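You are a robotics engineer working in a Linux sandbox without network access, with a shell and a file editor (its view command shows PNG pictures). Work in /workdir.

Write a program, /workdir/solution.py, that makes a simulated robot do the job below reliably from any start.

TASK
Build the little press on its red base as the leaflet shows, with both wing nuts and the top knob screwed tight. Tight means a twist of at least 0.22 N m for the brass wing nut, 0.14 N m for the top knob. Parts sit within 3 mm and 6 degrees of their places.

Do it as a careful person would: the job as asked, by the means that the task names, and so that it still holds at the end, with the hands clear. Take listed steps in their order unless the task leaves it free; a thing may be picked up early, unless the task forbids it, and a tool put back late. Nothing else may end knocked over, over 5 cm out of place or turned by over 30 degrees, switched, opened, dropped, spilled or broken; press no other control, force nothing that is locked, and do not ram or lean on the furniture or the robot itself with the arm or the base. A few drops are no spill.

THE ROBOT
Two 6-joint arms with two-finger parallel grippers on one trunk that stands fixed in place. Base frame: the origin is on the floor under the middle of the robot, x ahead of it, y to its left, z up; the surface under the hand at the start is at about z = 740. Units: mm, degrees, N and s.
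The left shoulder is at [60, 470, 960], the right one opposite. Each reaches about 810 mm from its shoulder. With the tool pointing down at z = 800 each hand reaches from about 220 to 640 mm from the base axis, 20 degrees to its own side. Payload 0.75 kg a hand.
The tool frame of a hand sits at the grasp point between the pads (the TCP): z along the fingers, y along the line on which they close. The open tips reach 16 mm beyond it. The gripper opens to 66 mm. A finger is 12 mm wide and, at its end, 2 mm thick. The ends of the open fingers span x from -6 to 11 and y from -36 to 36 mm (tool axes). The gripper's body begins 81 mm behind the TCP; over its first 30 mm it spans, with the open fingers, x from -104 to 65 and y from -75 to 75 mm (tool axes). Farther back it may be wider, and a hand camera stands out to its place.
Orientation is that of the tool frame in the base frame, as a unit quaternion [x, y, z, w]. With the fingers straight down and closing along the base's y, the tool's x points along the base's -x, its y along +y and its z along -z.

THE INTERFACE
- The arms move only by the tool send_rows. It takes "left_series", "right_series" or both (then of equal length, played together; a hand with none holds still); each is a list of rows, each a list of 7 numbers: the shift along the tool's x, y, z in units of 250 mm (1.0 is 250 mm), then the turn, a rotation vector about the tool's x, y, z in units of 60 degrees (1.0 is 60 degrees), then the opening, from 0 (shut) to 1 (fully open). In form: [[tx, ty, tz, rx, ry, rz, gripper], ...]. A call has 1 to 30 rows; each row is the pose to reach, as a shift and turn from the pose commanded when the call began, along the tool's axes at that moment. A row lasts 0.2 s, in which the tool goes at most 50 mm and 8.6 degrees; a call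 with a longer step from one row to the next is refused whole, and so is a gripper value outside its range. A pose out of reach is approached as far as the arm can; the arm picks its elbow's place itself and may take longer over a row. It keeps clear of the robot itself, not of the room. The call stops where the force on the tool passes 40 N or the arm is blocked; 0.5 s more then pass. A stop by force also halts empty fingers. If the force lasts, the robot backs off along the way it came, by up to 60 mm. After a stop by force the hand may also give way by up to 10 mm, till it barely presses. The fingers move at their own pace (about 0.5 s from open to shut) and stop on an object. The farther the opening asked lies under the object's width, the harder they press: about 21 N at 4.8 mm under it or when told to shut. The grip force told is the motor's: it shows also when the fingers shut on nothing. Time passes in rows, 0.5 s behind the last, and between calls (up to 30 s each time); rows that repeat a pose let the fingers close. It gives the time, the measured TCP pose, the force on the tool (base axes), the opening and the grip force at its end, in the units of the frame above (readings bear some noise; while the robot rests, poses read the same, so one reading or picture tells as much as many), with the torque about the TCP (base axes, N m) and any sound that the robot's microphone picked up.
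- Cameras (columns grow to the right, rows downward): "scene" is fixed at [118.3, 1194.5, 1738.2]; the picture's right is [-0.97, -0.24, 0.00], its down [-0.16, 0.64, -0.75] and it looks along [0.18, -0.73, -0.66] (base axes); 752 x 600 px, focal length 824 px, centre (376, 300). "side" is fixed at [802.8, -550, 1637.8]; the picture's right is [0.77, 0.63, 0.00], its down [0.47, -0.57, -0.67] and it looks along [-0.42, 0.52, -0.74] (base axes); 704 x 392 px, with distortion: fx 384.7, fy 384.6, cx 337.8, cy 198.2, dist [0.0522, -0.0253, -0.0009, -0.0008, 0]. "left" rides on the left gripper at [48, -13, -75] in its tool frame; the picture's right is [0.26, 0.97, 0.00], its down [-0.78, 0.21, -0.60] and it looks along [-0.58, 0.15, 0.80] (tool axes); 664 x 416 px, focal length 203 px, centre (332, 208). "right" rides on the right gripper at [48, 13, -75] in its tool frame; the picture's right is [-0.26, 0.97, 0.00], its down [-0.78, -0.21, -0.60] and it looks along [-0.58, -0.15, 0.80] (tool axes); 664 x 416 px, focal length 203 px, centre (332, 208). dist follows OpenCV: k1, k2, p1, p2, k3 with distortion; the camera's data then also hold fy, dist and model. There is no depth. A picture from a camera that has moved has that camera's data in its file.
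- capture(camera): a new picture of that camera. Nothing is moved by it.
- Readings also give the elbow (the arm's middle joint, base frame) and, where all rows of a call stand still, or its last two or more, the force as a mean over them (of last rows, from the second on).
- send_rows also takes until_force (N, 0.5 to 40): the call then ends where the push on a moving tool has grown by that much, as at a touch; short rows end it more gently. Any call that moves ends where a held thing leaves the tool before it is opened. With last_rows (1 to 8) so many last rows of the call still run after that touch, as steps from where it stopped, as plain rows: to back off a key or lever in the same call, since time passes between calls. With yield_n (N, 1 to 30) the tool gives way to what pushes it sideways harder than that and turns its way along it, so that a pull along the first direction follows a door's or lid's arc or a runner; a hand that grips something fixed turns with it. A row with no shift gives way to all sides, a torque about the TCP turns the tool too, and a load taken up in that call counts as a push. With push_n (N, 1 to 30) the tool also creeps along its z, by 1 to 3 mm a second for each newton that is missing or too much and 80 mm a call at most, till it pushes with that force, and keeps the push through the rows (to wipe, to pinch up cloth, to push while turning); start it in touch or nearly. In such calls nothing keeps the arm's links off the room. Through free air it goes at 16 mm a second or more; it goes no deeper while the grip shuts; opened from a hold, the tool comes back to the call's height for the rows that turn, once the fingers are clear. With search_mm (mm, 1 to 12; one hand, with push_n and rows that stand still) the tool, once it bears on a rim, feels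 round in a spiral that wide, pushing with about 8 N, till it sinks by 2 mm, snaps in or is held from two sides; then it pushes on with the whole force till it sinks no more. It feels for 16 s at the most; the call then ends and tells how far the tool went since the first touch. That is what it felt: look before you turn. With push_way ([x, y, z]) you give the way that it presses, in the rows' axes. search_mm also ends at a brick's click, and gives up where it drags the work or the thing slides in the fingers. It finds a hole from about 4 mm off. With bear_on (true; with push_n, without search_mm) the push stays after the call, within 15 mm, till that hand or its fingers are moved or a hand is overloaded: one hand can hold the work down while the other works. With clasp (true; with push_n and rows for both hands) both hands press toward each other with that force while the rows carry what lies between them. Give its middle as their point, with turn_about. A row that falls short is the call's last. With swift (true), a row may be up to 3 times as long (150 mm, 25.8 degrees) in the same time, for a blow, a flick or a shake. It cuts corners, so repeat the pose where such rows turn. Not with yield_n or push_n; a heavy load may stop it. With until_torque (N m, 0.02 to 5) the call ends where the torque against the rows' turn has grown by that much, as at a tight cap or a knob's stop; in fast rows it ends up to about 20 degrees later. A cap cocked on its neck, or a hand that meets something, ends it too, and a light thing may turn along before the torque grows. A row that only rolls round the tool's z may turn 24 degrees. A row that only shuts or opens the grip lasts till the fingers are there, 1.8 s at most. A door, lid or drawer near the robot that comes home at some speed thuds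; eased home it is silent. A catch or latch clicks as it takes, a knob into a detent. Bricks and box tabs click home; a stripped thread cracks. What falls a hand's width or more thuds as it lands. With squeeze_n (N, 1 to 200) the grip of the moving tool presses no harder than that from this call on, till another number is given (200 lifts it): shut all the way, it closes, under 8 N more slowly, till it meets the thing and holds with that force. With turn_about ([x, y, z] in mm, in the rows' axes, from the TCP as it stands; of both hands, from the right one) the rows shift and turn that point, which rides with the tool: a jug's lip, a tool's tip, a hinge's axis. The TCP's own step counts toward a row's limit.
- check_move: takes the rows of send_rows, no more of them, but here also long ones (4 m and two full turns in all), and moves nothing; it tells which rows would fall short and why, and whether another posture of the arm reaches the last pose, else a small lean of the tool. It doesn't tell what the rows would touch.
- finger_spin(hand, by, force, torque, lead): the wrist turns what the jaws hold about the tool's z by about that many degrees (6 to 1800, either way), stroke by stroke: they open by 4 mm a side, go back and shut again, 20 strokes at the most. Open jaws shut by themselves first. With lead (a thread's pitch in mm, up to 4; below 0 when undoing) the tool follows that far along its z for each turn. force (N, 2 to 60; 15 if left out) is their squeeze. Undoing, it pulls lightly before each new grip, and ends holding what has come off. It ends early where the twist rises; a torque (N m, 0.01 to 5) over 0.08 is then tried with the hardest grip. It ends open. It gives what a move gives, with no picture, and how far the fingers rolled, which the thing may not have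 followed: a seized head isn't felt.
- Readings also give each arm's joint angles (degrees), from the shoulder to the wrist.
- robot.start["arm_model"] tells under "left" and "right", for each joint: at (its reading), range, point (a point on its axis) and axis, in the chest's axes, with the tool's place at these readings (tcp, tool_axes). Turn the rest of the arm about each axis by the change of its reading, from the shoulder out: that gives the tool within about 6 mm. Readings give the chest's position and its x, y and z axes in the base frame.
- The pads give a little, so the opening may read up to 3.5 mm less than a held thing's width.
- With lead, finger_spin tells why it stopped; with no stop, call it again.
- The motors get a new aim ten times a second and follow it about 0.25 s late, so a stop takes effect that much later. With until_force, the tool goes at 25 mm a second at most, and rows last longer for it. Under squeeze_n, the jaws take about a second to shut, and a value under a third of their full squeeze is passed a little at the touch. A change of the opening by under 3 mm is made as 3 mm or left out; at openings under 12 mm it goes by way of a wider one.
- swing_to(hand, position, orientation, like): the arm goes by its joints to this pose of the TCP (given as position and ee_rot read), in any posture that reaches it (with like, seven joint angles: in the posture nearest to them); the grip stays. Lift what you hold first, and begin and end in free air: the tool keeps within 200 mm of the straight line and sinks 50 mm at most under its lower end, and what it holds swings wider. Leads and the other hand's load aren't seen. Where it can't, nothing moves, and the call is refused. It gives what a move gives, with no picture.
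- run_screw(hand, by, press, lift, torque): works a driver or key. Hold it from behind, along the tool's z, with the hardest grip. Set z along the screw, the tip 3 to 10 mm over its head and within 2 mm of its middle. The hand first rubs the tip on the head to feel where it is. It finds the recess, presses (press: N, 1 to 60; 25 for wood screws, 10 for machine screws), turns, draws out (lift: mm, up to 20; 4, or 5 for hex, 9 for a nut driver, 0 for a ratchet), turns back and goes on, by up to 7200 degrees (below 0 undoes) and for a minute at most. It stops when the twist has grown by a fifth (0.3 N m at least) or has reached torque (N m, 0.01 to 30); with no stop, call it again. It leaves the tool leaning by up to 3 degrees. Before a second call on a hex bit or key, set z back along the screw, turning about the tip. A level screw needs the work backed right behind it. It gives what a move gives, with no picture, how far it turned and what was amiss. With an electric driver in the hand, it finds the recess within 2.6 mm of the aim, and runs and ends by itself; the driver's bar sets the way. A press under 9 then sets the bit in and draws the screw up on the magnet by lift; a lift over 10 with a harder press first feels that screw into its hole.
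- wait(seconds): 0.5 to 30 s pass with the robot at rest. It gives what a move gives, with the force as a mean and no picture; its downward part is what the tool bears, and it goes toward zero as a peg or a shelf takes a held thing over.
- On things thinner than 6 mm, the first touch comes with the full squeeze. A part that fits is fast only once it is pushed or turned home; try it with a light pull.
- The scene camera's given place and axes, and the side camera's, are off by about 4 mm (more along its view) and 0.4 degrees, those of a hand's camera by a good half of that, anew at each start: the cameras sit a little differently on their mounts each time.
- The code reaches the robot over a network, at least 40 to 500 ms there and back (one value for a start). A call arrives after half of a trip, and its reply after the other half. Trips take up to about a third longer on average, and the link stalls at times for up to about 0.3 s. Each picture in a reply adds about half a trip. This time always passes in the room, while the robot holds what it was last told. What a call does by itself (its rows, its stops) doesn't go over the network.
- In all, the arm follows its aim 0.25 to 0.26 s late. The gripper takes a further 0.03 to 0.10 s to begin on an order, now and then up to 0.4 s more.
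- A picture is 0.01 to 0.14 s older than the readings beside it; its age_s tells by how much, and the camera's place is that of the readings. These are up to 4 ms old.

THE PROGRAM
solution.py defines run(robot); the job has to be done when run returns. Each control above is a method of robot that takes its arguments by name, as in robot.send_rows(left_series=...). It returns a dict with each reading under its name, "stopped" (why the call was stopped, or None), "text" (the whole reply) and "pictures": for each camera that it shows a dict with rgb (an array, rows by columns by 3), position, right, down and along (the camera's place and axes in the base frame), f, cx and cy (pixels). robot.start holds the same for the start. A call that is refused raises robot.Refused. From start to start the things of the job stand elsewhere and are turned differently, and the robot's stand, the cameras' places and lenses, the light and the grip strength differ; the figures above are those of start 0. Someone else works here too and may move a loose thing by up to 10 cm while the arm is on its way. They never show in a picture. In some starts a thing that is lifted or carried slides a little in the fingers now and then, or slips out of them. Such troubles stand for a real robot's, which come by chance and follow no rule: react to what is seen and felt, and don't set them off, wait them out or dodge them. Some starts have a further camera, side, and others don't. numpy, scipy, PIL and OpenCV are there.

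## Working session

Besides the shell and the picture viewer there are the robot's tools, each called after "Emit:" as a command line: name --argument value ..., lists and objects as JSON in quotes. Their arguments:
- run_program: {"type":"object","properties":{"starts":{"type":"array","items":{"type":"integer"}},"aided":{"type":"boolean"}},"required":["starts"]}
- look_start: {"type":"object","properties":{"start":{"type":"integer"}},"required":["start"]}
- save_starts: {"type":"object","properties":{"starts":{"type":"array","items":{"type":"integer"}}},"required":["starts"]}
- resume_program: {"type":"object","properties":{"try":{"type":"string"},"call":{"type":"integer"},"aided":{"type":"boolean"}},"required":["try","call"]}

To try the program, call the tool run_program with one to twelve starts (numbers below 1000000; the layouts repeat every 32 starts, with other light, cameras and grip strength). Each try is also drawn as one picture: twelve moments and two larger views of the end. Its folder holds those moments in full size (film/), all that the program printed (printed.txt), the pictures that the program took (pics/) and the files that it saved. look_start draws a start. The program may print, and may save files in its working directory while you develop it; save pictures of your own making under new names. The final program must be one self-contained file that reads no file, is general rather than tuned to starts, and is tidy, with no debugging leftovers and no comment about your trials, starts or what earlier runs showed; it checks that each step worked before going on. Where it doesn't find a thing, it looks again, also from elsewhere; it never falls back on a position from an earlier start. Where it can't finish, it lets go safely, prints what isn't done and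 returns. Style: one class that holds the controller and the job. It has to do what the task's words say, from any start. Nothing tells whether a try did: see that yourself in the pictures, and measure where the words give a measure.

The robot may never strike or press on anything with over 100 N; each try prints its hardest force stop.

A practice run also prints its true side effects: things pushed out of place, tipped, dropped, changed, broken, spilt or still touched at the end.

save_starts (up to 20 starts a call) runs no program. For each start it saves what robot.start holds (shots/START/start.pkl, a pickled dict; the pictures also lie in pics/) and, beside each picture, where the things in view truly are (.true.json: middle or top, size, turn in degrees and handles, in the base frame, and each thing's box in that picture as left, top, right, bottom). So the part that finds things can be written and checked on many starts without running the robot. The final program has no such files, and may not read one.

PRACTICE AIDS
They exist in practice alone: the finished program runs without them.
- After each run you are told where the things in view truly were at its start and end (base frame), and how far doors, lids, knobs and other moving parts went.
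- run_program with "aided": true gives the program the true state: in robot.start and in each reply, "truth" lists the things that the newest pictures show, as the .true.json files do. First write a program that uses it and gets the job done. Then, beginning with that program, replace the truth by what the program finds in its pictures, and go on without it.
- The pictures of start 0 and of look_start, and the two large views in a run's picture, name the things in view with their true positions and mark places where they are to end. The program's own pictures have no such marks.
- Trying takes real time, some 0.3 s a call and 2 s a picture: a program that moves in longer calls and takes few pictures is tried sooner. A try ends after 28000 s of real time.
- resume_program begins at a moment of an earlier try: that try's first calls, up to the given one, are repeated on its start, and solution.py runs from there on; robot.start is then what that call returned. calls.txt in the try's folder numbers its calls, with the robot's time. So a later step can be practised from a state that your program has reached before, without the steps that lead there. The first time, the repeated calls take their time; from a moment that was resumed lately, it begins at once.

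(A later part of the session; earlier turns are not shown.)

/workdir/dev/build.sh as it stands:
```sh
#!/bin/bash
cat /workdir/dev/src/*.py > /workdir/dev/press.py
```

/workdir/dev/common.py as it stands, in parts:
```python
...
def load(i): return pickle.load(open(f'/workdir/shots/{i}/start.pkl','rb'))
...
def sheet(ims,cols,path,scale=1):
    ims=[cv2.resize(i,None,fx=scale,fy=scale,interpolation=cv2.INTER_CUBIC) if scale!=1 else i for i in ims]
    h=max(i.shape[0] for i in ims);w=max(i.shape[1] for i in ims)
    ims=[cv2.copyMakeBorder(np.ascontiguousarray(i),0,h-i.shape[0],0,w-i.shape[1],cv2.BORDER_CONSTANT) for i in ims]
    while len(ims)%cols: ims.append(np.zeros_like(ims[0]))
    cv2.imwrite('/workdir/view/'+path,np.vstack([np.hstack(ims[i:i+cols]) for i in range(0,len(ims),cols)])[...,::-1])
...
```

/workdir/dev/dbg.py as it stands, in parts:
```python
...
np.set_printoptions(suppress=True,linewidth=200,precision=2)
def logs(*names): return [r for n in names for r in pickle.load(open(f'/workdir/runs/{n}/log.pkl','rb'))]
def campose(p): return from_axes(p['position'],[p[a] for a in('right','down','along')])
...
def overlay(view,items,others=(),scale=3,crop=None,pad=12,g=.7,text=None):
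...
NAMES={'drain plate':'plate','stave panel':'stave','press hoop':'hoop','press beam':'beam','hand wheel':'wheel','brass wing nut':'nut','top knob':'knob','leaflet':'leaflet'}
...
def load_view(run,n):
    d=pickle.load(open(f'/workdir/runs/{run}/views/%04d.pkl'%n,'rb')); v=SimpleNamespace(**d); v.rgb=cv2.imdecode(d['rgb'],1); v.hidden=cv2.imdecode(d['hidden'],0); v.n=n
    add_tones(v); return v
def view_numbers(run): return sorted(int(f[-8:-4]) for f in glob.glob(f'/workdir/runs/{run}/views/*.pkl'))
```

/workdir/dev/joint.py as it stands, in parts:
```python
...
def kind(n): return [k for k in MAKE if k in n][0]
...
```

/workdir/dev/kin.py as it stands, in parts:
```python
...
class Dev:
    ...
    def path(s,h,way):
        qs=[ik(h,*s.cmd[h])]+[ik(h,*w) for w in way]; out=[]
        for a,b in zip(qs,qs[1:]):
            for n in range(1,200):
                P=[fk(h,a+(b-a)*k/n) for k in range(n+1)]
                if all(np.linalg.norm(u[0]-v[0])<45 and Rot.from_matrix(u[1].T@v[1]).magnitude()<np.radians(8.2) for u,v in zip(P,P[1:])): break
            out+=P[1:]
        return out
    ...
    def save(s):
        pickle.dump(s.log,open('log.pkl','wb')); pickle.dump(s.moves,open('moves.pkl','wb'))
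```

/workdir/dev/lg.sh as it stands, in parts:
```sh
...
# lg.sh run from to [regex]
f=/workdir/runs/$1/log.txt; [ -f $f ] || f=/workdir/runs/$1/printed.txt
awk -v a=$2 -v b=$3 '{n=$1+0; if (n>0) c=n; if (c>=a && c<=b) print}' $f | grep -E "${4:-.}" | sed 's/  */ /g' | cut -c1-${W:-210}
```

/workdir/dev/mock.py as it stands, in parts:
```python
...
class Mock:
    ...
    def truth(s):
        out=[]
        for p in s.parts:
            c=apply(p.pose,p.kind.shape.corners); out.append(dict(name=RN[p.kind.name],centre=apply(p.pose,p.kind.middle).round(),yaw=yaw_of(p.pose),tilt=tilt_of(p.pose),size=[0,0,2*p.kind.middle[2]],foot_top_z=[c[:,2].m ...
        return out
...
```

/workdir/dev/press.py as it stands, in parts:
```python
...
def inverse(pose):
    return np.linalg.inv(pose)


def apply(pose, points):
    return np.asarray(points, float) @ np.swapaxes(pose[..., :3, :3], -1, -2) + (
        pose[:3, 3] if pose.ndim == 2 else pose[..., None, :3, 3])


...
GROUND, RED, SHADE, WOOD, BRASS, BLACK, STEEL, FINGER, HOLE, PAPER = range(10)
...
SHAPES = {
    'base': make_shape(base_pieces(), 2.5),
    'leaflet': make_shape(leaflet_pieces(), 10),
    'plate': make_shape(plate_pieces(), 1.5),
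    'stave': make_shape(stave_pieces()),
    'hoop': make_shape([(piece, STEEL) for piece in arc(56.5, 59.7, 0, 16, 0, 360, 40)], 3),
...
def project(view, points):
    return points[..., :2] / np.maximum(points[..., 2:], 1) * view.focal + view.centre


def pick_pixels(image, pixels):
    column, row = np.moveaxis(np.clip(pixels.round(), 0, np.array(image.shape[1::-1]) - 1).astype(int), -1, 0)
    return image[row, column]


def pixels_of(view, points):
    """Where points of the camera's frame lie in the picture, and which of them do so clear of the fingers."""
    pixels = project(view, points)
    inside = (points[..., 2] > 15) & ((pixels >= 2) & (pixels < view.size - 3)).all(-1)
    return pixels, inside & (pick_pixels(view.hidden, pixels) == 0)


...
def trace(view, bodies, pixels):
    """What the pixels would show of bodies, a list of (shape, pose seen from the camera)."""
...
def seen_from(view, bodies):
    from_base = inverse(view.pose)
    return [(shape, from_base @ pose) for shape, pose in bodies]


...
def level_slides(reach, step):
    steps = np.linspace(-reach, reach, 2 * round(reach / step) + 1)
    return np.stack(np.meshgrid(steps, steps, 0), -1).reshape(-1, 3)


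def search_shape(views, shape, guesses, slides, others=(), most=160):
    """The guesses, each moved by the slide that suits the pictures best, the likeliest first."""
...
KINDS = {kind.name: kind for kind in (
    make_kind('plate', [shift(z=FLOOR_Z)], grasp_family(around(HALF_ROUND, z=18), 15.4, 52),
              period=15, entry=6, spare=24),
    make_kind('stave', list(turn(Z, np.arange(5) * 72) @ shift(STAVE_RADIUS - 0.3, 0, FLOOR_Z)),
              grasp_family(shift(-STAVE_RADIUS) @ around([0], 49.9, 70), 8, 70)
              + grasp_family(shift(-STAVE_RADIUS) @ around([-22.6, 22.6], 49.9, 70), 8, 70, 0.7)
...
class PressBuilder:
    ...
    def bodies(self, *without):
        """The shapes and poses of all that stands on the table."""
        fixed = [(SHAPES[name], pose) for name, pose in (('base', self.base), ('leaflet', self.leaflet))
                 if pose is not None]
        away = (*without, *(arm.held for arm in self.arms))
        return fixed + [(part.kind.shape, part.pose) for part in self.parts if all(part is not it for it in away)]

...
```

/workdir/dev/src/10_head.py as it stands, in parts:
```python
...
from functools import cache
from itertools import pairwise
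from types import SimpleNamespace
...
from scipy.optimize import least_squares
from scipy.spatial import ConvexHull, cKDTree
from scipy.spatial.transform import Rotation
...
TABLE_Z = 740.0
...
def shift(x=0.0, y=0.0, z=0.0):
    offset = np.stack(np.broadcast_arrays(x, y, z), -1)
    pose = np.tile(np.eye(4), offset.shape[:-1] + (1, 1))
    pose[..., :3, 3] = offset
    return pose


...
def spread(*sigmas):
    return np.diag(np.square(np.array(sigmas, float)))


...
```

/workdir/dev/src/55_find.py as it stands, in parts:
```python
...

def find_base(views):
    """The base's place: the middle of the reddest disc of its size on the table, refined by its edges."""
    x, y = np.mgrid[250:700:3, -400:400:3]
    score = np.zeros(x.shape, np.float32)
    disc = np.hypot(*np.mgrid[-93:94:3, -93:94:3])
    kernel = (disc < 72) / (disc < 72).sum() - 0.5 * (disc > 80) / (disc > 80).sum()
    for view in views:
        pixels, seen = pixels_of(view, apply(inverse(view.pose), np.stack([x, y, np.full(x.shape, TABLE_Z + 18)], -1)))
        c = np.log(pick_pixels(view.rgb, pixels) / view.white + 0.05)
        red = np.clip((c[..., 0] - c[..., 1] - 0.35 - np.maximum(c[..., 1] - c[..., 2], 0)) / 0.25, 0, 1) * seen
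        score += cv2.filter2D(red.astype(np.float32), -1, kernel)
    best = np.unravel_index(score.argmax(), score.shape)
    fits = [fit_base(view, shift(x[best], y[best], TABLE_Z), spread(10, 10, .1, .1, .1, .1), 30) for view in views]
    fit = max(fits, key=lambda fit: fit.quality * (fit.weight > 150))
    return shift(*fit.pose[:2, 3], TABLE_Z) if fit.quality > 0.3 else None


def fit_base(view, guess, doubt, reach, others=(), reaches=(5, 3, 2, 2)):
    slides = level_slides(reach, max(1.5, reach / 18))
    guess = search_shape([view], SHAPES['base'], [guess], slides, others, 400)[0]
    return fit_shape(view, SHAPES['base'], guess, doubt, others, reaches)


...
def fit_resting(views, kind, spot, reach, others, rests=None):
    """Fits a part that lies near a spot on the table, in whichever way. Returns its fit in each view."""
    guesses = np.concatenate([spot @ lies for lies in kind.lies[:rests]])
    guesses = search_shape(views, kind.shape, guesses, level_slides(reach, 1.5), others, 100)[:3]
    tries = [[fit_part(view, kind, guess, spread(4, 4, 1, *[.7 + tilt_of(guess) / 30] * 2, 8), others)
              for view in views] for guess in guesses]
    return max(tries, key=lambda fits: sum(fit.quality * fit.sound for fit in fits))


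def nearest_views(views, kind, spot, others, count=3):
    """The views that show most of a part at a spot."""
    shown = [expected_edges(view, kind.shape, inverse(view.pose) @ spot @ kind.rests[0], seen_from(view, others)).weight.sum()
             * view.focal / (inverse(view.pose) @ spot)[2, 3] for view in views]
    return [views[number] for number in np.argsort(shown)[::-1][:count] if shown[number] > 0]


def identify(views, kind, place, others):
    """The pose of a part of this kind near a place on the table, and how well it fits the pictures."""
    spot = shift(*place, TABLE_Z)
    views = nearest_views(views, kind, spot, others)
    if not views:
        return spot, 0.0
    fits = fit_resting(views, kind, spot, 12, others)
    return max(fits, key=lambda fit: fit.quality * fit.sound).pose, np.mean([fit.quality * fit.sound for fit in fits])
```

View /workdir/view/a.png

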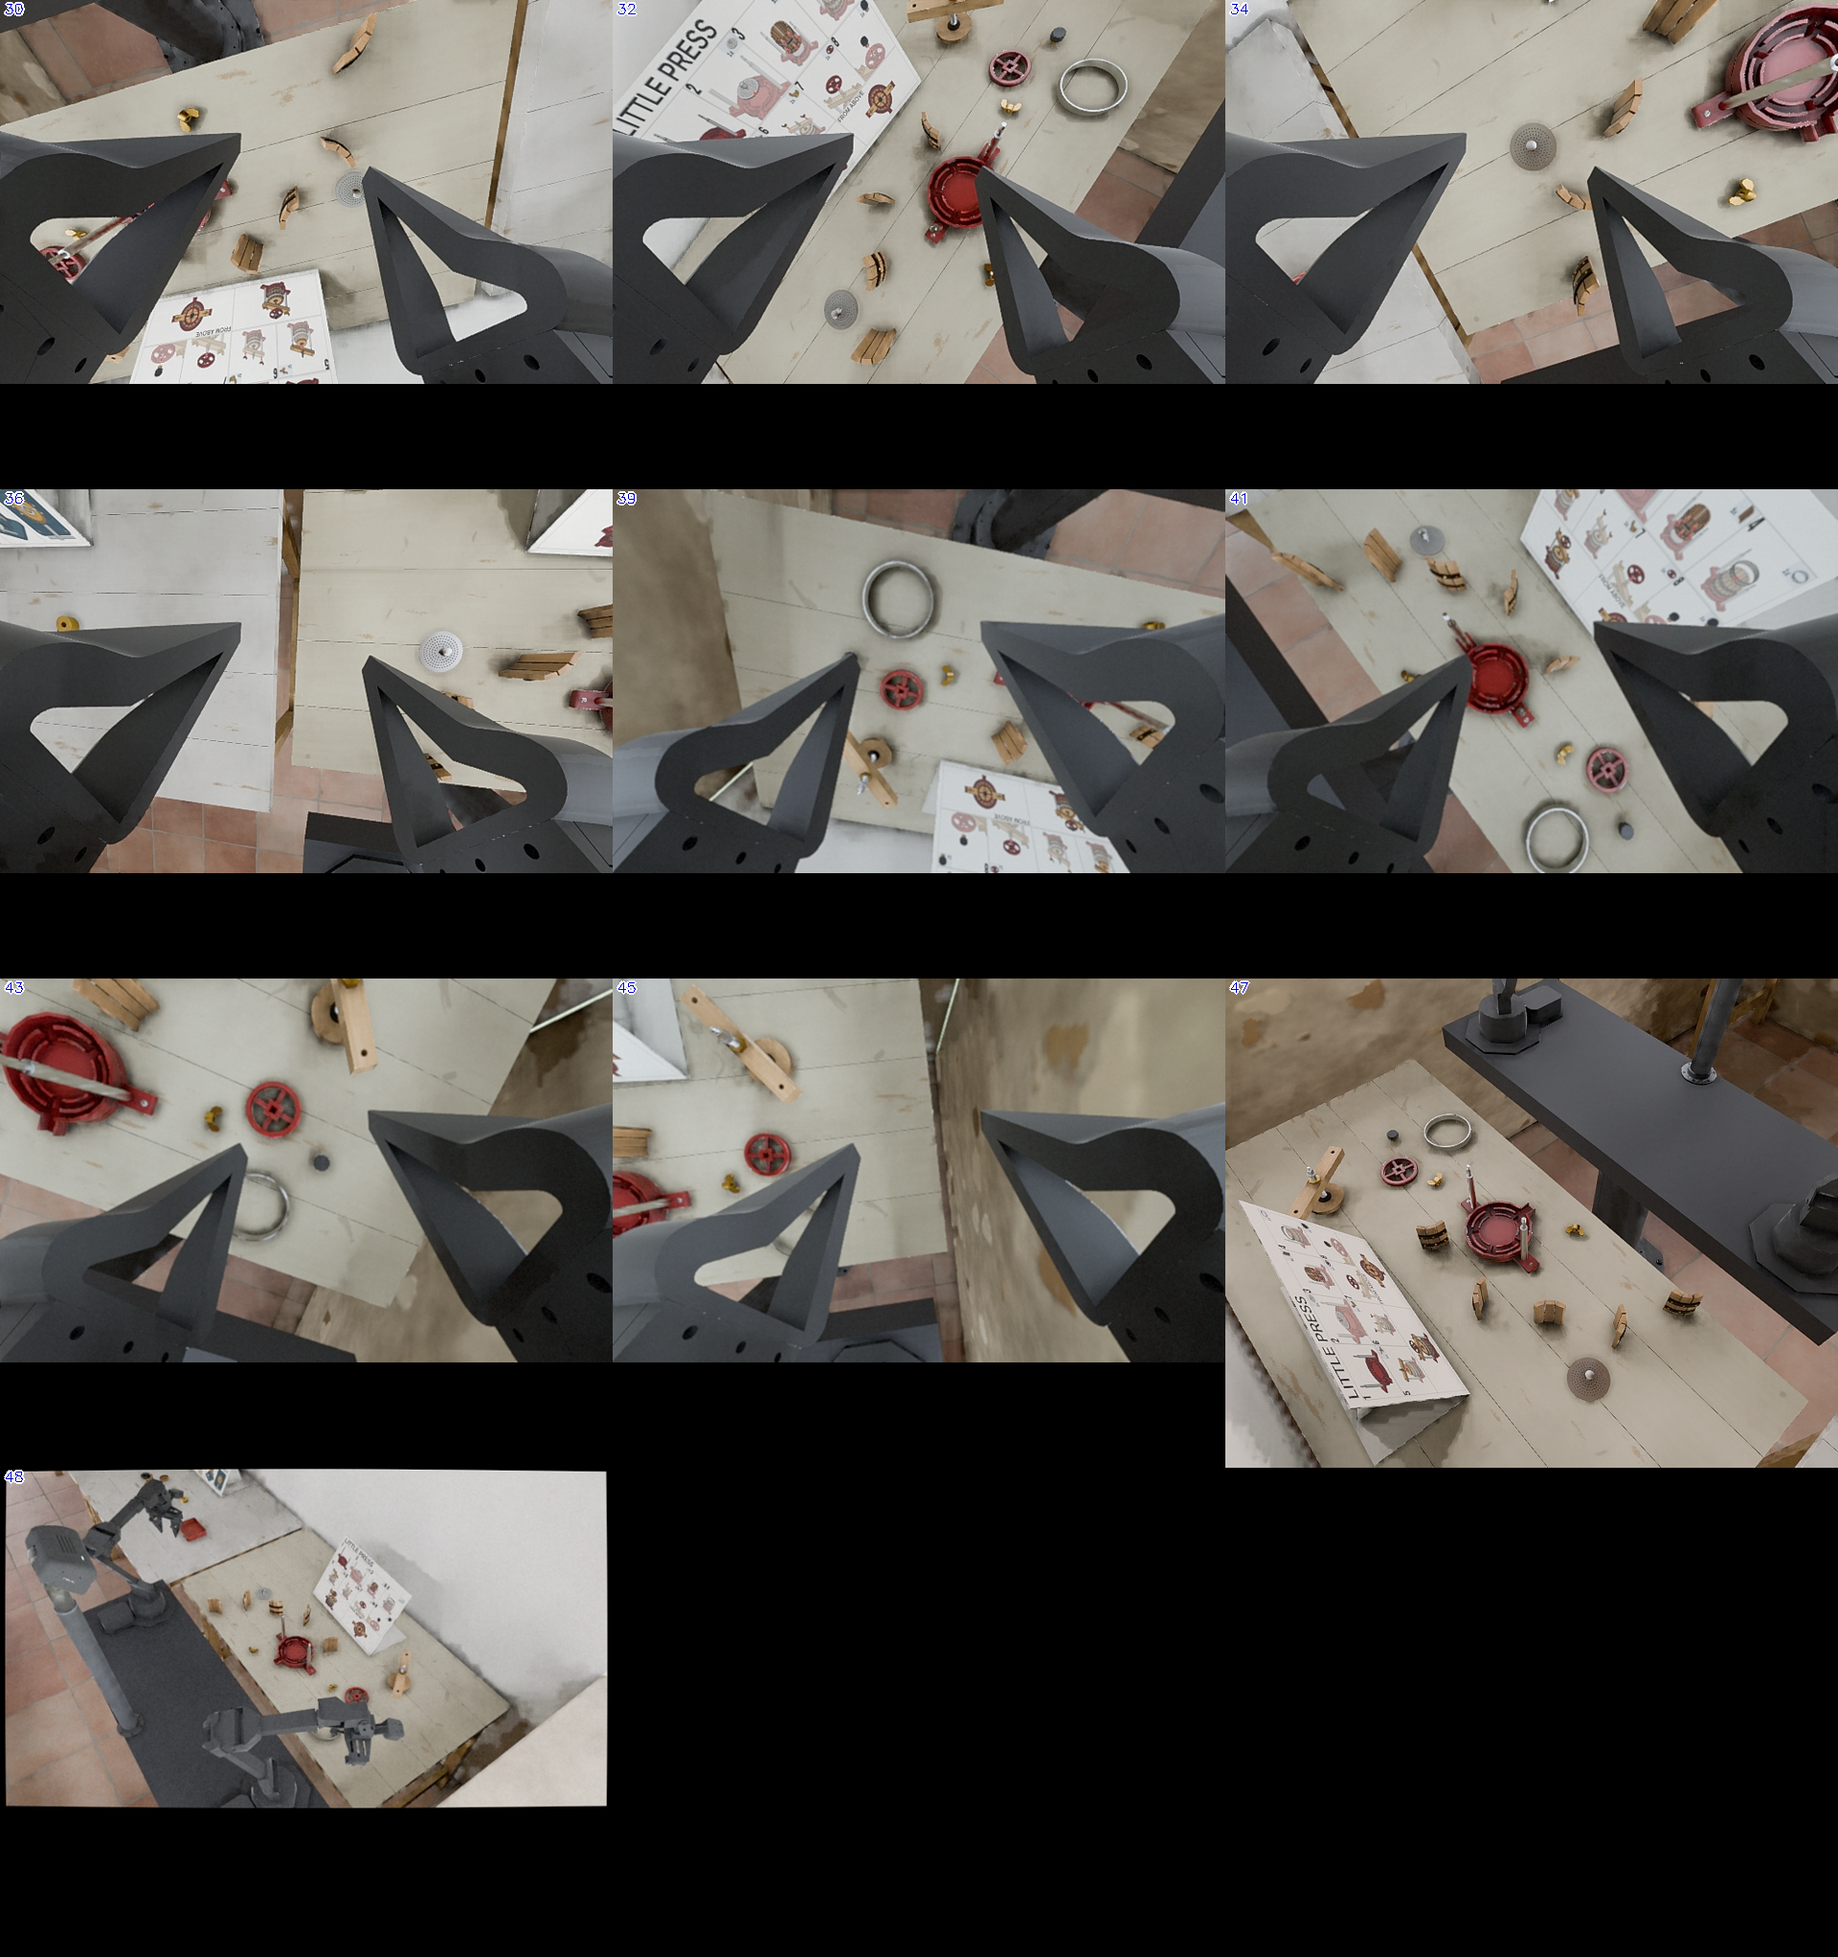

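```bash
cd /workdir/dev; cat > surveys.py <<'E'
from dbg import *
import re,sys,os
cv2.setNumThreads(1)
def surveys(pattern='022_*'):
    for d in sorted(glob.glob('/workdir/runs/'+pattern)):
        f=d+'/log.txt' if os.path.exists(d+'/log.txt') else d+'/printed.txt'
        for k,m in enumerate(re.finditer(r'SURVEY (\d) (\[.*\])',open(f).read())): yield os.path.basename(d),k,int(m[1]),eval(m[2])
def all_truth(views):
    T={}
    for v in views:
        for t in v.truth or []:
            if t['name'] in NAMES and NAMES[t['name']]!='leaflet' and all(k[0]!=t['name'] or np.hypot(*np.subtract(k[1:],t['centre'][:2]))>5 for k in T): T[(t['name'],*t['centre'][:2])]=t
    return list(T.values())
E
python - <<'E'
from surveys import *
P=[]
for i in range(20):
    T=truth(i); T=T if isinstance(T,list) else list(T.values())
    P+=[(NAMES[t['name']],*t['centre'][:2]) for t in T if t['name'] in NAMES]
for k in set(p[0] for p in P):
    A=np.array([p[1:] for p in P if p[0]==k]); print(k,len(A),A.min(0),A.max(0))
# colours
for run,k,r,ns in surveys():
    if k: continue
    V=[load_view(run,n) for n in ns]; out=[]
    for name in('stave','beam','nut','wheel','knob','plate','hoop'):
        C=[]
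        for v in V:
            for nm,T in v.bodies if 0 else pickle.load(open(sorted(glob.glob(f'/workdir/runs/{run}/views/*.pkl'))[len([n for n in view_numbers(run) if n<=ns[-1]])],'rb'))['bodies']:
                if nm!=name: continue
                px,seen=pixels_of(v,apply(inverse(v.pose)@T,KINDS[nm].middle+np.random.randn(60,3)*KINDS[nm].radius/2.5))
                px=px[seen]
                if len(px)<5: continue
                h=trace(v,[(SHAPES[nm],inverse(v.pose)@T)],px); want={'stave':WOOD,'beam':WOOD,'nut':BRASS,'wheel':RED,'knob':BLACK}.get(nm,STEEL)
                C+=list(np.log(pick_pixels(v.rgb,px[h.paint==want])/v.white+.05))
        C=np.array(C); F=np.c_[C[:,1],C[:,0]-C[:,1],C[:,1]-C[:,2]]; out.append(name+' '+' '.join('%.1f/%.1f'%(*np.percentile(f,[25,75]),) for f in F.T))
    print(run[9:],' | '.join(out[:5]))
E
```

```text
nut 40 [ 277. -471.] [620. 134.]
hoop 20 [ 284. -473.] [ 602. -187.]
stave 100 [ 258. -208.] [701. 551.]
plate 20 [ 339. -182.] [688. 407.]
wheel 20 [ 263. -622.] [640. -37.]
knob 20 [ 253. -670.] [694.  -8.]
beam 20 [ 505. -517.] [774.  73.]Traceback (most recent call last):
  File "<stdin>", line 22, in <module>
IndexError: too many indices for array: array is 1-dimensional, but 2 were indexed
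```

```bash
cd /workdir/dev; cat >> surveys.py <<'E'
def state_after(run,n):
    ks=sorted(int(f[:-4]) for f in os.listdir(f'/workdir/runs/{run}/ck')); ks=[k for k in ks if k>=n]
    return pickle.load(open(f'/workdir/runs/{run}/ck/{ks[0]}.pkl','rb')) if ks else None
E
python - <<'E'
from surveys import *
for run,k,r,ns in surveys():
    if k: continue
    V=[load_view(run,n) for n in ns]; out=[]; st=state_after(run,ns[-1])
    for name in('stave','beam','nut','wheel','knob','table'):
        C=[]
        for v in V:
            if name=='table':
                px,seen=pixels_of(v,apply(inverse(v.pose),np.c_[np.random.uniform((300,-500),(600,500),(200,2)),np.full(200,740)])); C+=list(np.log(pick_pixels(v.rgb,px[seen])/v.white+.05))
            for p in st['parts']:
                nm,T=p.kind,p.pose
                if nm!=name: continue
                px,seen=pixels_of(v,apply(inverse(v.pose)@T,KINDS[nm].middle+np.random.randn(60,3)*KINDS[nm].radius/2.5))
                px=px[seen]
                if len(px)<5: continue
                h=trace(v,[(SHAPES[nm],inverse(v.pose)@T)],px); want={'stave':WOOD,'beam':WOOD,'nut':BRASS,'wheel':RED,'knob':BLACK}.get(nm,STEEL)
                C+=list(np.log(pick_pixels(v.rgb,px[h.paint==want])/v.white+.05))
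        C=np.array(C); F=np.c_[C[:,1],C[:,0]-C[:,1],C[:,1]-C[:,2]]; out.append(name+' '+' '.join('%.1f/%.1f'%(*np.percentile(f,[20,80]),) for f in F.T))
    print(run[9:],' | '.join(out))
E
```

```text
1 stave -0.7/-0.1 0.2/0.3 0.1/0.4 | beam -0.2/0.0 0.1/0.2 0.1/0.2 | nut -0.8/0.0 0.1/0.3 0.2/1.4 | wheel -2.1/-0.5 0.4/1.3 -0.1/0.2 | knob -1.4/-0.5 -0.0/0.0 -0.1/0.0 | table -0.1/0.1 -0.0/0.0 -0.0/0.0
10 stave -1.0/-0.3 0.1/0.3 0.1/0.4 | beam -0.3/0.0 0.1/0.2 0.1/0.2 | nut -1.0/0.1 0.1/0.3 0.1/1.1 | wheel -1.9/-0.5 0.2/1.0 -0.1/-0.0 | knob -1.3/-0.6 -0.1/-0.1 -0.2/-0.1 | table -0.2/0.1 -0.0/0.0 -0.0/0.0
11 stave -0.7/-0.2 0.2/0.3 0.1/0.4 | beam -0.4/0.0 0.1/0.2 0.1/0.3 | nut -1.1/-0.2 0.2/0.4 0.4/1.3 | wheel -1.6/-0.8 0.5/1.0 -0.1/0.0 | knob -1.6/-0.9 -0.1/0.0 -0.2/-0.0 | table -0.4/0.1 -0.0/0.0 -0.0/0.0
2 stave -0.9/-0.3 0.2/0.3 0.2/0.4 | beam -0.5/0.0 0.1/0.2 0.1/0.3 | nut -0.9/-0.1 0.2/0.3 0.3/1.4 | wheel -1.6/-0.5 0.3/1.1 -0.1/0.0 | knob -1.3/-0.7 -0.1/-0.0 -0.2/-0.1 | table -0.5/0.1 -0.0/0.0 -0.0/0.0
4 stave -0.6/-0.2 0.2/0.3 0.2/0.3 | beam -0.3/0.0 0.1/0.2 0.1/0.3 | nut -0.8/0.1 0.1/0.3 0.2/1.2 | wheel -1.5/-0.7 0.5/1.0 -0.1/0.1 | knob -1.6/-0.8 -0.1/0.1 -0.1/-0.0 | table -0.4/0.1 -0.0/0.0 -0.0/0.0
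5 stave -0.9/-0.2 0.2/0.3 0.2/0.3 | beam -0.4/-0.0 0.1/0.2 0.1/0.3 | nut -1.2/-0.1 0.1/0.3 0.2/1.0 | wheel -1.7/-0.5 0.3/1.0 -0.1/-0.0 | knob -1.6/-0.7 -0.1/-0.0 -0.2/-0.1 | table -0.6/0.1 -0.0/0.0 -0.0/0.0
6 stave -0.7/-0.2 0.2/0.3 0.2/0.3 | beam -0.2/0.1 0.1/0.2 0.1/0.2 | nut -1.2/-0.1 -0.0/0.3 -0.1/0.8 | wheel -1.5/-0.8 0.4/0.8 -0.1/-0.0 | knob -1.3/-0.6 -0.1/-0.0 -0.1/-0.1 | table -0.5/0.1 -0.0/0.0 -0.0/0.0
7 stave -0.9/-0.2 0.2/0.3 0.2/0.3 | beam -0.4/0.0 0.1/0.2 0.1/0.3 | nut -1.0/0.1 0.1/0.3 0.2/1.1 | wheel -1.8/-0.7 0.4/0.8 -0.2/-0.1 | knob -1.2/-0.8 -0.1/-0.1 -0.2/-0.1 | table -0.2/0.1 -0.0/0.0 -0.0/0.0
8 stave -0.9/-0.2 0.2/0.3 0.2/0.4 | beam -0.5/0.0 0.1/0.2 0.1/0.3 | nut -0.9/0.1 0.1/0.4 0.3/1.3 | wheel -2.3/-0.6 0.3/1.1 -0.1/0.1 | knob -1.8/-0.7 -0.1/0.0 -0.2/-0.0 | table -0.5/0.1 -0.0/0.0 -0.0/0.0
9 stave -0.7/-0.2 0.2/0.3 0.2/0.4 | beam -0.3/0.0 0.1/0.2 0.1/0.3 | nut -0.7/0.1 0.1/0.3 0.2/0.9 | wheel -1.9/-0.5 0.3/1.0 -0.2/0.0 | knob -1.4/-0.6 -0.1/-0.0 -0.2/-0.1 | table -0.2/0.1 -0.0/0.0 -0.0/0.0
```

```bash
cd /workdir/dev; python - <<'E'
p='src/55_find.py'; s=open(p).read()
old=s[s.index('def find_base(views):'):s.index('def fit_base(')]
new='''GRID_STEP = 3
GRID = np.moveaxis(np.mgrid[200:850:GRID_STEP, -780:700:GRID_STEP], 0, -1)
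SIGNS = {'base': (RED, 18, 72), 'beam': (WOOD, 11, 43), 'wheel': (RED, 10, 45), 'hoop': (None, 14, 58),
         'plate': (None, 2, 40), 'stave': (WOOD, 10, 14), 'nut': (BRASS, 9, 10), 'knob': (BLACK, 16, 11)}


def ramp(value, low, high):
    return np.clip((value - low) / (high - low), 0, 1)


def likeness(view, pixels, paint):
    """How much the pixels look like a paint, from 0 to 1."""
    red, green, blue = np.moveaxis(np.log(pick_pixels(view.rgb, pixels) / view.white + 0.05), -1, 0)
    warm, yellow = red - green, green - blue
    if paint == RED:
        return ramp(warm - np.maximum(yellow, 0), 0.2, 0.5)
    if paint == WOOD:
        return ramp(warm, 0.05, 0.13) * ramp(yellow, 0.05, 0.12) * ramp(yellow - warm, 0.45, 0.2)
    if paint == BRASS:
        return ramp(yellow - 0.8 * warm, 0.15, 0.45) * ramp(warm, 0, 0.1)
    return ramp(green, -0.45, -0.85) * ramp(warm + yellow, 0.15, 0)


def cover(view, bodies):
    """A mask of the pixels that show the fingers or one of the bodies."""
    mask = view.hidden.copy()
    for shape, pose in seen_from(view, bodies):
        for corners in shape.pieces:
            corners = apply(pose, corners)
            if corners[:, 2].min() > 20:
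                cv2.fillConvexPoly(mask, cv2.convexHull(project(view, corners).round().astype(np.int32)), 1)
    return cv2.dilate(mask, np.ones((3, 3), np.uint8))


def likely_places(views, name, others=()):
    """Places on the table, the likeliest first, that show a thing's sign: a disc of its paint, or a rim."""
    paint, height, radius = SIGNS[name]
    total, count = 0, 0.7
    for view in views:
        pixels, seen = pixels_of(view, apply(inverse(view.pose), np.insert(GRID, 2, TABLE_Z + height, -1)))
        seen &= pick_pixels(cover(view, others), pixels) == 0
        if paint is None:
            slopes = np.gradient(cv2.remap(view.tones, pixels.astype(np.float32), None, cv2.INTER_LINEAR), axis=(0, 1))
            slopes = slopes[0] + 1j * slopes[1]
            sign = np.square(slopes).sum(-1) / (np.square(np.abs(slopes)).sum(-1) + 0.03 ** 2)
        else:
            sign = likeness(view, pixels, paint)
        total, count = total + sign * seen, count + seen
    x, y = np.mgrid[-33:34, -33:34] * GRID_STEP
    apart = np.hypot(x, y) - radius
    inner, outer = (area / area.sum() for area in (apart < 0, abs(apart - 18) < 6))
    rim = np.exp(-np.square(apart / 2.5) - 2j * np.arctan2(y, x)) * GRID_STEP ** 2 / (28 * radius)
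    scores = fftconvolve(total / count, rim if paint is None else inner - 0.8 * outer, 'same').real
    while scores.max() > 0.08:
        place = GRID[np.unravel_index(scores.argmax(), scores.shape)]
        yield place
        scores[np.linalg.norm(GRID - place, axis=-1) < 25] = 0


def find_base(views):
    """The base's pose, or None."""
    for place in islice(likely_places(views, 'base'), 3):
        fits = [fit_base(view, shift(*place, TABLE_Z), spread(10, 10, .1, .1, .1, .1), 30) for view in views]
        fit = max(fits, key=lambda fit: fit.quality * (fit.weight > 150))
        if fit.quality > 0.35 and fit.weight > 150:
            return shift(*fit.pose[:2, 3], TABLE_Z)
    return None


'''
s=s.replace(old,new); open(p,'w').write(s)
p='src/10_head.py'; s=open(p).read()
s=s.replace("import pairwise","import islice, pairwise").replace("from scipy.spatial import C","from scipy.signal import fftconvolve\nfrom scipy.spatial import C"); open(p,'w').write(s)
E
./build.sh; cat > t40.py <<'E'
from surveys import *
for run,k,r,ns in surveys():
    if k: continue
    V=[load_view(run,n) for n in ns]; st=state_after(run,ns[-1]); t0=time.time()
    O=[(SHAPES['base'],st['base']),(SHAPES['leaflet'],st['leaflet'])]; out=[]
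    for name in list(SIGNS)[1:]:
        P=[p for p in st['parts'] if p.kind==name]; M=np.array([apply(p.pose,KINDS[name].middle)[:2] for p in P])
        C=list(islice(likely_places(V,name,O),len(P)+2))
        out.append(name+' '+','.join('%d'%d if d<40 else 'x' for d in [np.linalg.norm(M-c,axis=1).min() for c in C]))
        O+=[(SHAPES[name],p.pose) for p in P]
    print(run[9:],' | '.join(out),'%.1fs'%(time.time()-t0))
E
python t40.py
```

```text
1 beam 6,x,x | wheel 1,25,24 | hoop 2,28,25 | plate 1,x,x | stave 17,7,3,9,x,15,x | nut 7,3,x,x | knob 2,x,x 2.4s
10 beam 7,x,x | wheel 4,28,29 | hoop 7,x,x | plate 0,x,x | stave 4,16,6,7,x,21,x | nut 5,7,x,18 | knob 4,x,x 2.7s
11 beam 4,21,30 | wheel 1,23,24 | hoop 2,x,x | plate 1,x,x | stave 6,13,2,11,15,21,13 | nut 2,3,x,x | knob 4,x,x 2.6s
2 beam 0,x,26 | wheel 2,27,24 | hoop 3,27,x | plate 2,x,x | stave 5,4,14,4,1,15,x | nut 3,6,x,x | knob 2,x,x 2.7s
4 beam 0,x,x | wheel 1,27,24 | hoop 1,x,26 | plate x,2,x | stave 11,14,14,3,14,3,11 | nut 4,1,x,x | knob 1,x,x 2.7s
5 beam 0,x,x | wheel 1,25,26 | hoop 1,27,x | plate 2,x,x | stave 9,10,15,16,16,x,16 | nut 2,10,x,16 | knob 2,x,x 2.5s
6 beam 0,x,26 | wheel 2,25,27 | hoop 10,x,17 | plate 1,x,x | stave 9,4,5,4,22,16,12 | nut 7,2,x,x | knob 3,x,x 2.6s
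7 beam 5,x,20 | wheel 2,25,23 | hoop 2,27,28 | plate 1,x,x | stave 8,11,15,6,12,9,16 | nut 0,3,x,x | knob 3,x,x 2.5s
8 beam 2,25,25 | wheel 1,26,24 | hoop 4,x,x | plate 2,x,x | stave 10,7,10,19,19,22,18 | nut 3,4,25,23 | knob 3,x,x 2.5s
9 beam 4,x,x | wheel 3,23,22 | hoop 3,x,28 | plate 0,x,x | stave 16,3,12,15,15,16,16 | nut 1,5,x,x | knob 3,x,x 2.5s
```

```bash
cd /workdir/dev; sed -i "s/'stave': (WOOD, 10, 14)/'stave': (WOOD, 10, 26)/; s/fits = fit_resting(views, kind, spot, 12, others)/fits = fit_resting(views, kind, spot, 18, others)/" src/55_find.py; ./build.sh; cat > t41.py <<'E'
from surveys import *
part=int(sys.argv[1])
for i,(run,k,r,ns) in enumerate([s for s in surveys() if s[1]==0]):
    if i%2!=part: continue
    V=[load_view(run,n) for n in ns]; st=state_after(run,ns[-1]); t0=time.time()
    O=[(SHAPES['base'],st['base']),(SHAPES['leaflet'],st['leaflet'])]; out=[]
    for name in list(SIGNS)[1:]:
        P=[p for p in st['parts'] if p.kind==name]; M=np.array([apply(p.pose,KINDS[name].middle)[:2] for p in P]); txt=name+' '
        for j in range(len(P)+1):
            if j==len(P): txt+=' F:'
            for c in islice(likely_places(V,name,O),3):
                pose,q=identify(V,KINDS[name],c,O); d=np.linalg.norm(M-apply(pose,KINDS[name].middle)[:2],axis=1).min()
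                txt+='%.2f%s '%(q,'' if d<3 else '(%d)'%d if d<30 else 'x')
                if d<15 and j<len(P): O.append((SHAPES[name],pose)); break
        out.append(txt)
    print(run[9:],'| '.join(out),'%.1fs'%(time.time()-t0),flush=True)
E
export OMP_NUM_THREADS=1; python t41.py 0 > /tmp/a & python t41.py 1 >/tmp/b; wait; cat /tmp/a /tmp/b
```

```text
1 beam 0.62  F:0.00x 0.00x 0.00x | wheel 0.61  F:| hoop 0.81  F:0.79 0.79 0.53 | plate 0.65  F:0.00x 0.00x 0.33x | stave 0.57 0.66 0.00x 0.00x 0.00x 0.00x 0.00x 0.00x 0.00x 0.00x 0.00x  F:0.00x 0.00x 0.00x | nut 0.56 0.68  F:0.19x 0.16x 0.22x | knob 0.80  F:0.00x 0.00x 0.00x  60.2s
11 beam 0.69  F:0.00x 0.00x 0.00x | wheel 0.61  F:| hoop 0.78  F:0.25(11) 0.00x 0.00x | plate 0.52  F:0.00x 0.00x 0.12x | stave 0.70 0.38 0.69 0.63 0.73  F:0.00x 0.00x 0.00x | nut 0.70 0.70  F:0.20x 0.21x 0.00x | knob 0.73  F:0.41x 0.42x 0.31x  61.5s
4 beam 0.70  F:0.00x 0.00x 0.00x | wheel 0.68  F:| hoop 0.53  F:0.71(4) 0.86(4) 0.00x | plate 0.00x 0.76  F:0.00x 0.00x 0.00x | stave 0.68 0.62 0.76 0.72 0.00x 0.00x 0.70  F:0.00x 0.00x 0.11x | nut 0.69 0.58  F:0.18x 0.13x 0.14x | knob 0.84  F:0.12x 0.11x 0.15x  72.8s
6 beam 0.59  F:0.00x 0.00x 0.00x | wheel 0.58  F:| hoop 0.36(3)  F:0.51(8) 0.51(8) 0.00x | plate 0.13  F:0.00x 0.00x 0.10x | stave 0.63 0.50 0.56 0.65 0.00x 0.35  F:0.00x 0.00x 0.00x | nut 0.31 0.63  F:0.16x 0.00x 0.13x | knob 0.47(6)  F:0.00x 0.24x 0.15x  71.2s
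8 beam 0.71  F:0.00x 0.00x 0.00x | wheel 0.61  F:| hoop 0.72  F:0.00x 0.41(12) 0.11x | plate 0.34  F:0.00x 0.00x 0.15x | stave 0.54 0.60 0.65(3) 0.81 0.60  F:0.00x 0.00x 0.00x | nut 0.77 0.69(3)  F:0.12x 0.16x 0.12x | knob 0.61  F:0.13x 0.00x 0.38x  65.7s
10 beam 0.66  F:0.00x 0.00x 0.00x | wheel 0.54  F:| hoop 0.29(16) 0.15x 0.00x  F:0.29(16) 0.15x 0.00x | plate 0.00  F:0.00x 0.00x 0.00x | stave 0.59(3) 0.40 0.00x 0.58(3) 0.00x 0.26(3) 0.00x 0.00x 0.00x  F:0.00x 0.00x 0.00x | nut 0.81 0.69  F:0.00x 0.11x 0.10x | knob 0.80  F:0.34x 0.00x 0.00x  67.4s
2 beam 0.66  F:0.00x 0.00x 0.00x | wheel 0.63  F:| hoop 0.81  F:0.37(15) 0.48 0.00x | plate 0.72  F:0.00x 0.00x 0.00x | stave 0.55 0.64 0.64 0.75 0.66  F:0.14x 0.00x 0.00x | nut 0.71 0.63  F:0.00x 0.28x 0.11x | knob 0.82  F:0.29x 0.00x 0.00x  64.3s
5 beam 0.71  F:0.00x 0.00x 0.00x | wheel 0.60  F:| hoop 0.43(10)  F:0.74 0.74 0.00x | plate 0.81  F:0.00x 0.00x 0.00x | stave 0.69 0.72 0.72 0.00x 0.13x 0.00x 0.00x 0.13x 0.00x  F:0.00x 0.13x 0.00x | nut 0.74 0.45  F:0.12x 0.18x 0.23x | knob 0.84  F:0.00x 0.00x 0.42x  78.1s
7 beam 0.69  F:0.00x 0.00x 0.00x | wheel 0.62  F:| hoop 0.87  F:0.86 0.00x 0.12x | plate 0.42  F:0.00x 0.00x 0.00x | stave 0.56 0.63 0.60 0.00x 0.10x 0.73 0.00x 0.10x 0.60(3)  F:0.00x 0.10x 0.00x | nut 0.61 0.72  F:0.10x 0.23x 0.14x | knob 0.79  F:0.16x 0.25x 0.28x  79.8s
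9 beam 0.59  F:0.00x 0.00x 0.00x | wheel 0.48  F:| hoop 0.75  F:0.76 0.00x 0.00x | plate 0.47  F:0.00x 0.00x 0.51x | stave 0.46 0.48 0.51 0.53 0.59  F:0.00x 0.00x 0.00x | nut 0.52 0.53  F:0.11x 0.16x 0.15x | knob 0.76  F:0.40x 0.10x 0.00x  60.6s
```

```bash
cd /workdir/dev; cat > t42.py <<'E'
from surveys import *
import inspect
src=inspect.getsource(likely_places).replace('def likely_places','def score_map').split('    while scores')[0]+'    return total/count,scores\n'
exec(src,press.__dict__)
ims=[]
for run,k,r,ns in surveys():
    if k or run[9:] not in sys.argv[2:]: continue
    V=[load_view(run,n) for n in ns]; st=state_after(run,ns[-1]); name=sys.argv[1]
    O=[(SHAPES['base'],st['base']),(SHAPES['leaflet'],st['leaflet'])]+[(SHAPES[p.kind],p.pose) for p in st['parts'] if list(SIGNS).index(p.kind)<list(SIGNS).index(name)]
    m,s=press.score_map(V,name,O)
    for a in (np.abs(m),s*2): ims.append(cv2.cvtColor((np.clip(a,0,1)*255).astype(np.uint8)[::-1,::-1],cv2.COLOR_GRAY2RGB))
sheet(ims,2,'a.png')
E
python t42.py stave 1 5 7 10
```

```text
(no output)
```

View /workdir/view/a.png

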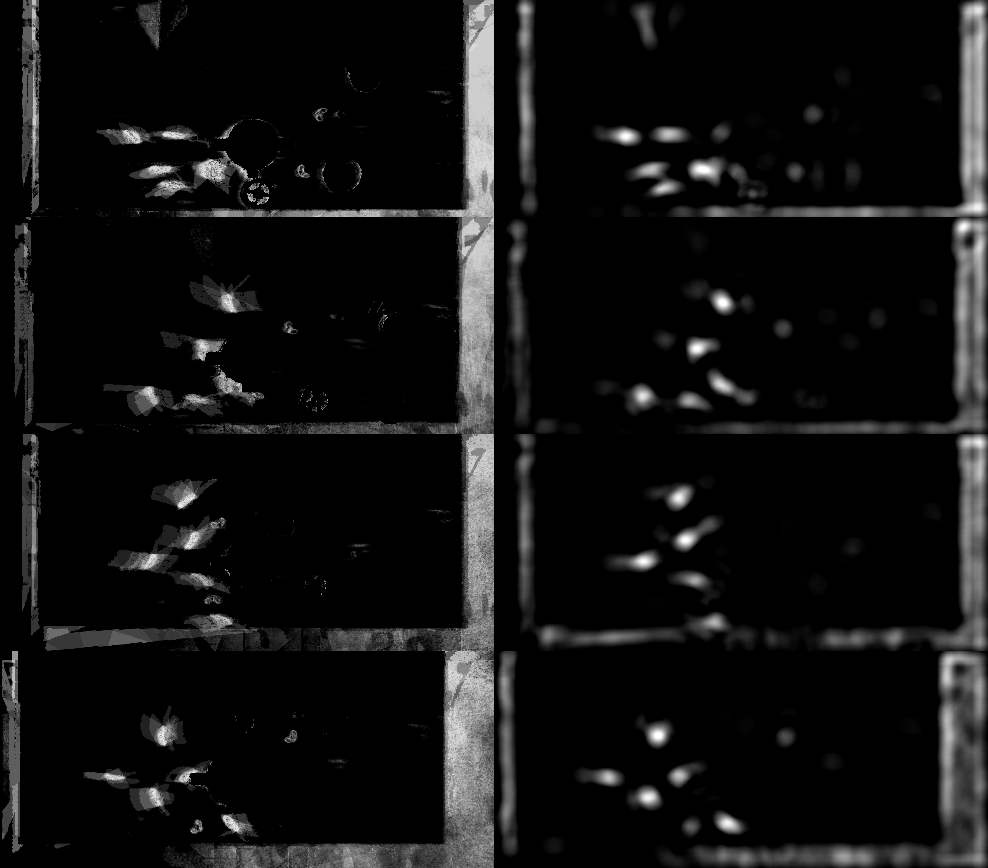

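```bash
cd /workdir/dev; python - <<'E'
p='src/55_find.py'; s=open(p).read()
s=s.replace("""'same').real
""","""'same').real
    if paint is not None:
        blurred = fftconvolve(total / count, inner, 'same')
        scores -= 3 * np.maximum(np.median(blurred, 0), np.median(blurred, 1)[:, None])
""")
s=s.replace("""    guesses = search_shape(views, kind.shape, guesses, level_slides(reach, 1.5), others, 100)[:3]
""","""    found = search_shape(views, kind.shape, guesses, level_slides(reach, 1.5), others, 100)
    guesses = [*found, *guesses][:3]
""")
open(p,'w').write(s)
E
./build.sh; cat > t43.py <<'E'
from surveys import *
ims=[]
for run,k,r,ns in surveys():
    if k or run[9:] not in sys.argv[2:]: continue
    V=[load_view(run,n) for n in ns]; st=state_after(run,ns[-1]); name=sys.argv[1]; kind=KINDS[name]
    O=[(SHAPES['base'],st['base']),(SHAPES['leaflet'],st['leaflet'])]
    c=next(likely_places(V,name,O)); spot=shift(*c,TABLE_Z); W=nearest_views(V,kind,spot,O)
    for v,f in zip(W,fit_resting(W,kind,spot,18,O)): ims.append(overlay(v,[(kind.shape,f.pose)],O,280,text='%s %d q%.2f w%d'%(run[9:],v.n,f.quality,f.weight)))
sheet(ims,6,'a.png')
E
python t43.py plate 6 10 8 7; cp ../view/a.png ../view/b.png; python t43.py hoop 6 10; python -c "
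from PIL import Image
a,b=Image.open('../view/b.png'),Image.open('../view/a.png'); c=Image.new('RGB',(max(a.width,b.width),a.height+b.height)); c.paste(a,(0,0)); c.paste(b,(0,a.height)); c.save('../view/a.png')"
```

```text
(no output)
```

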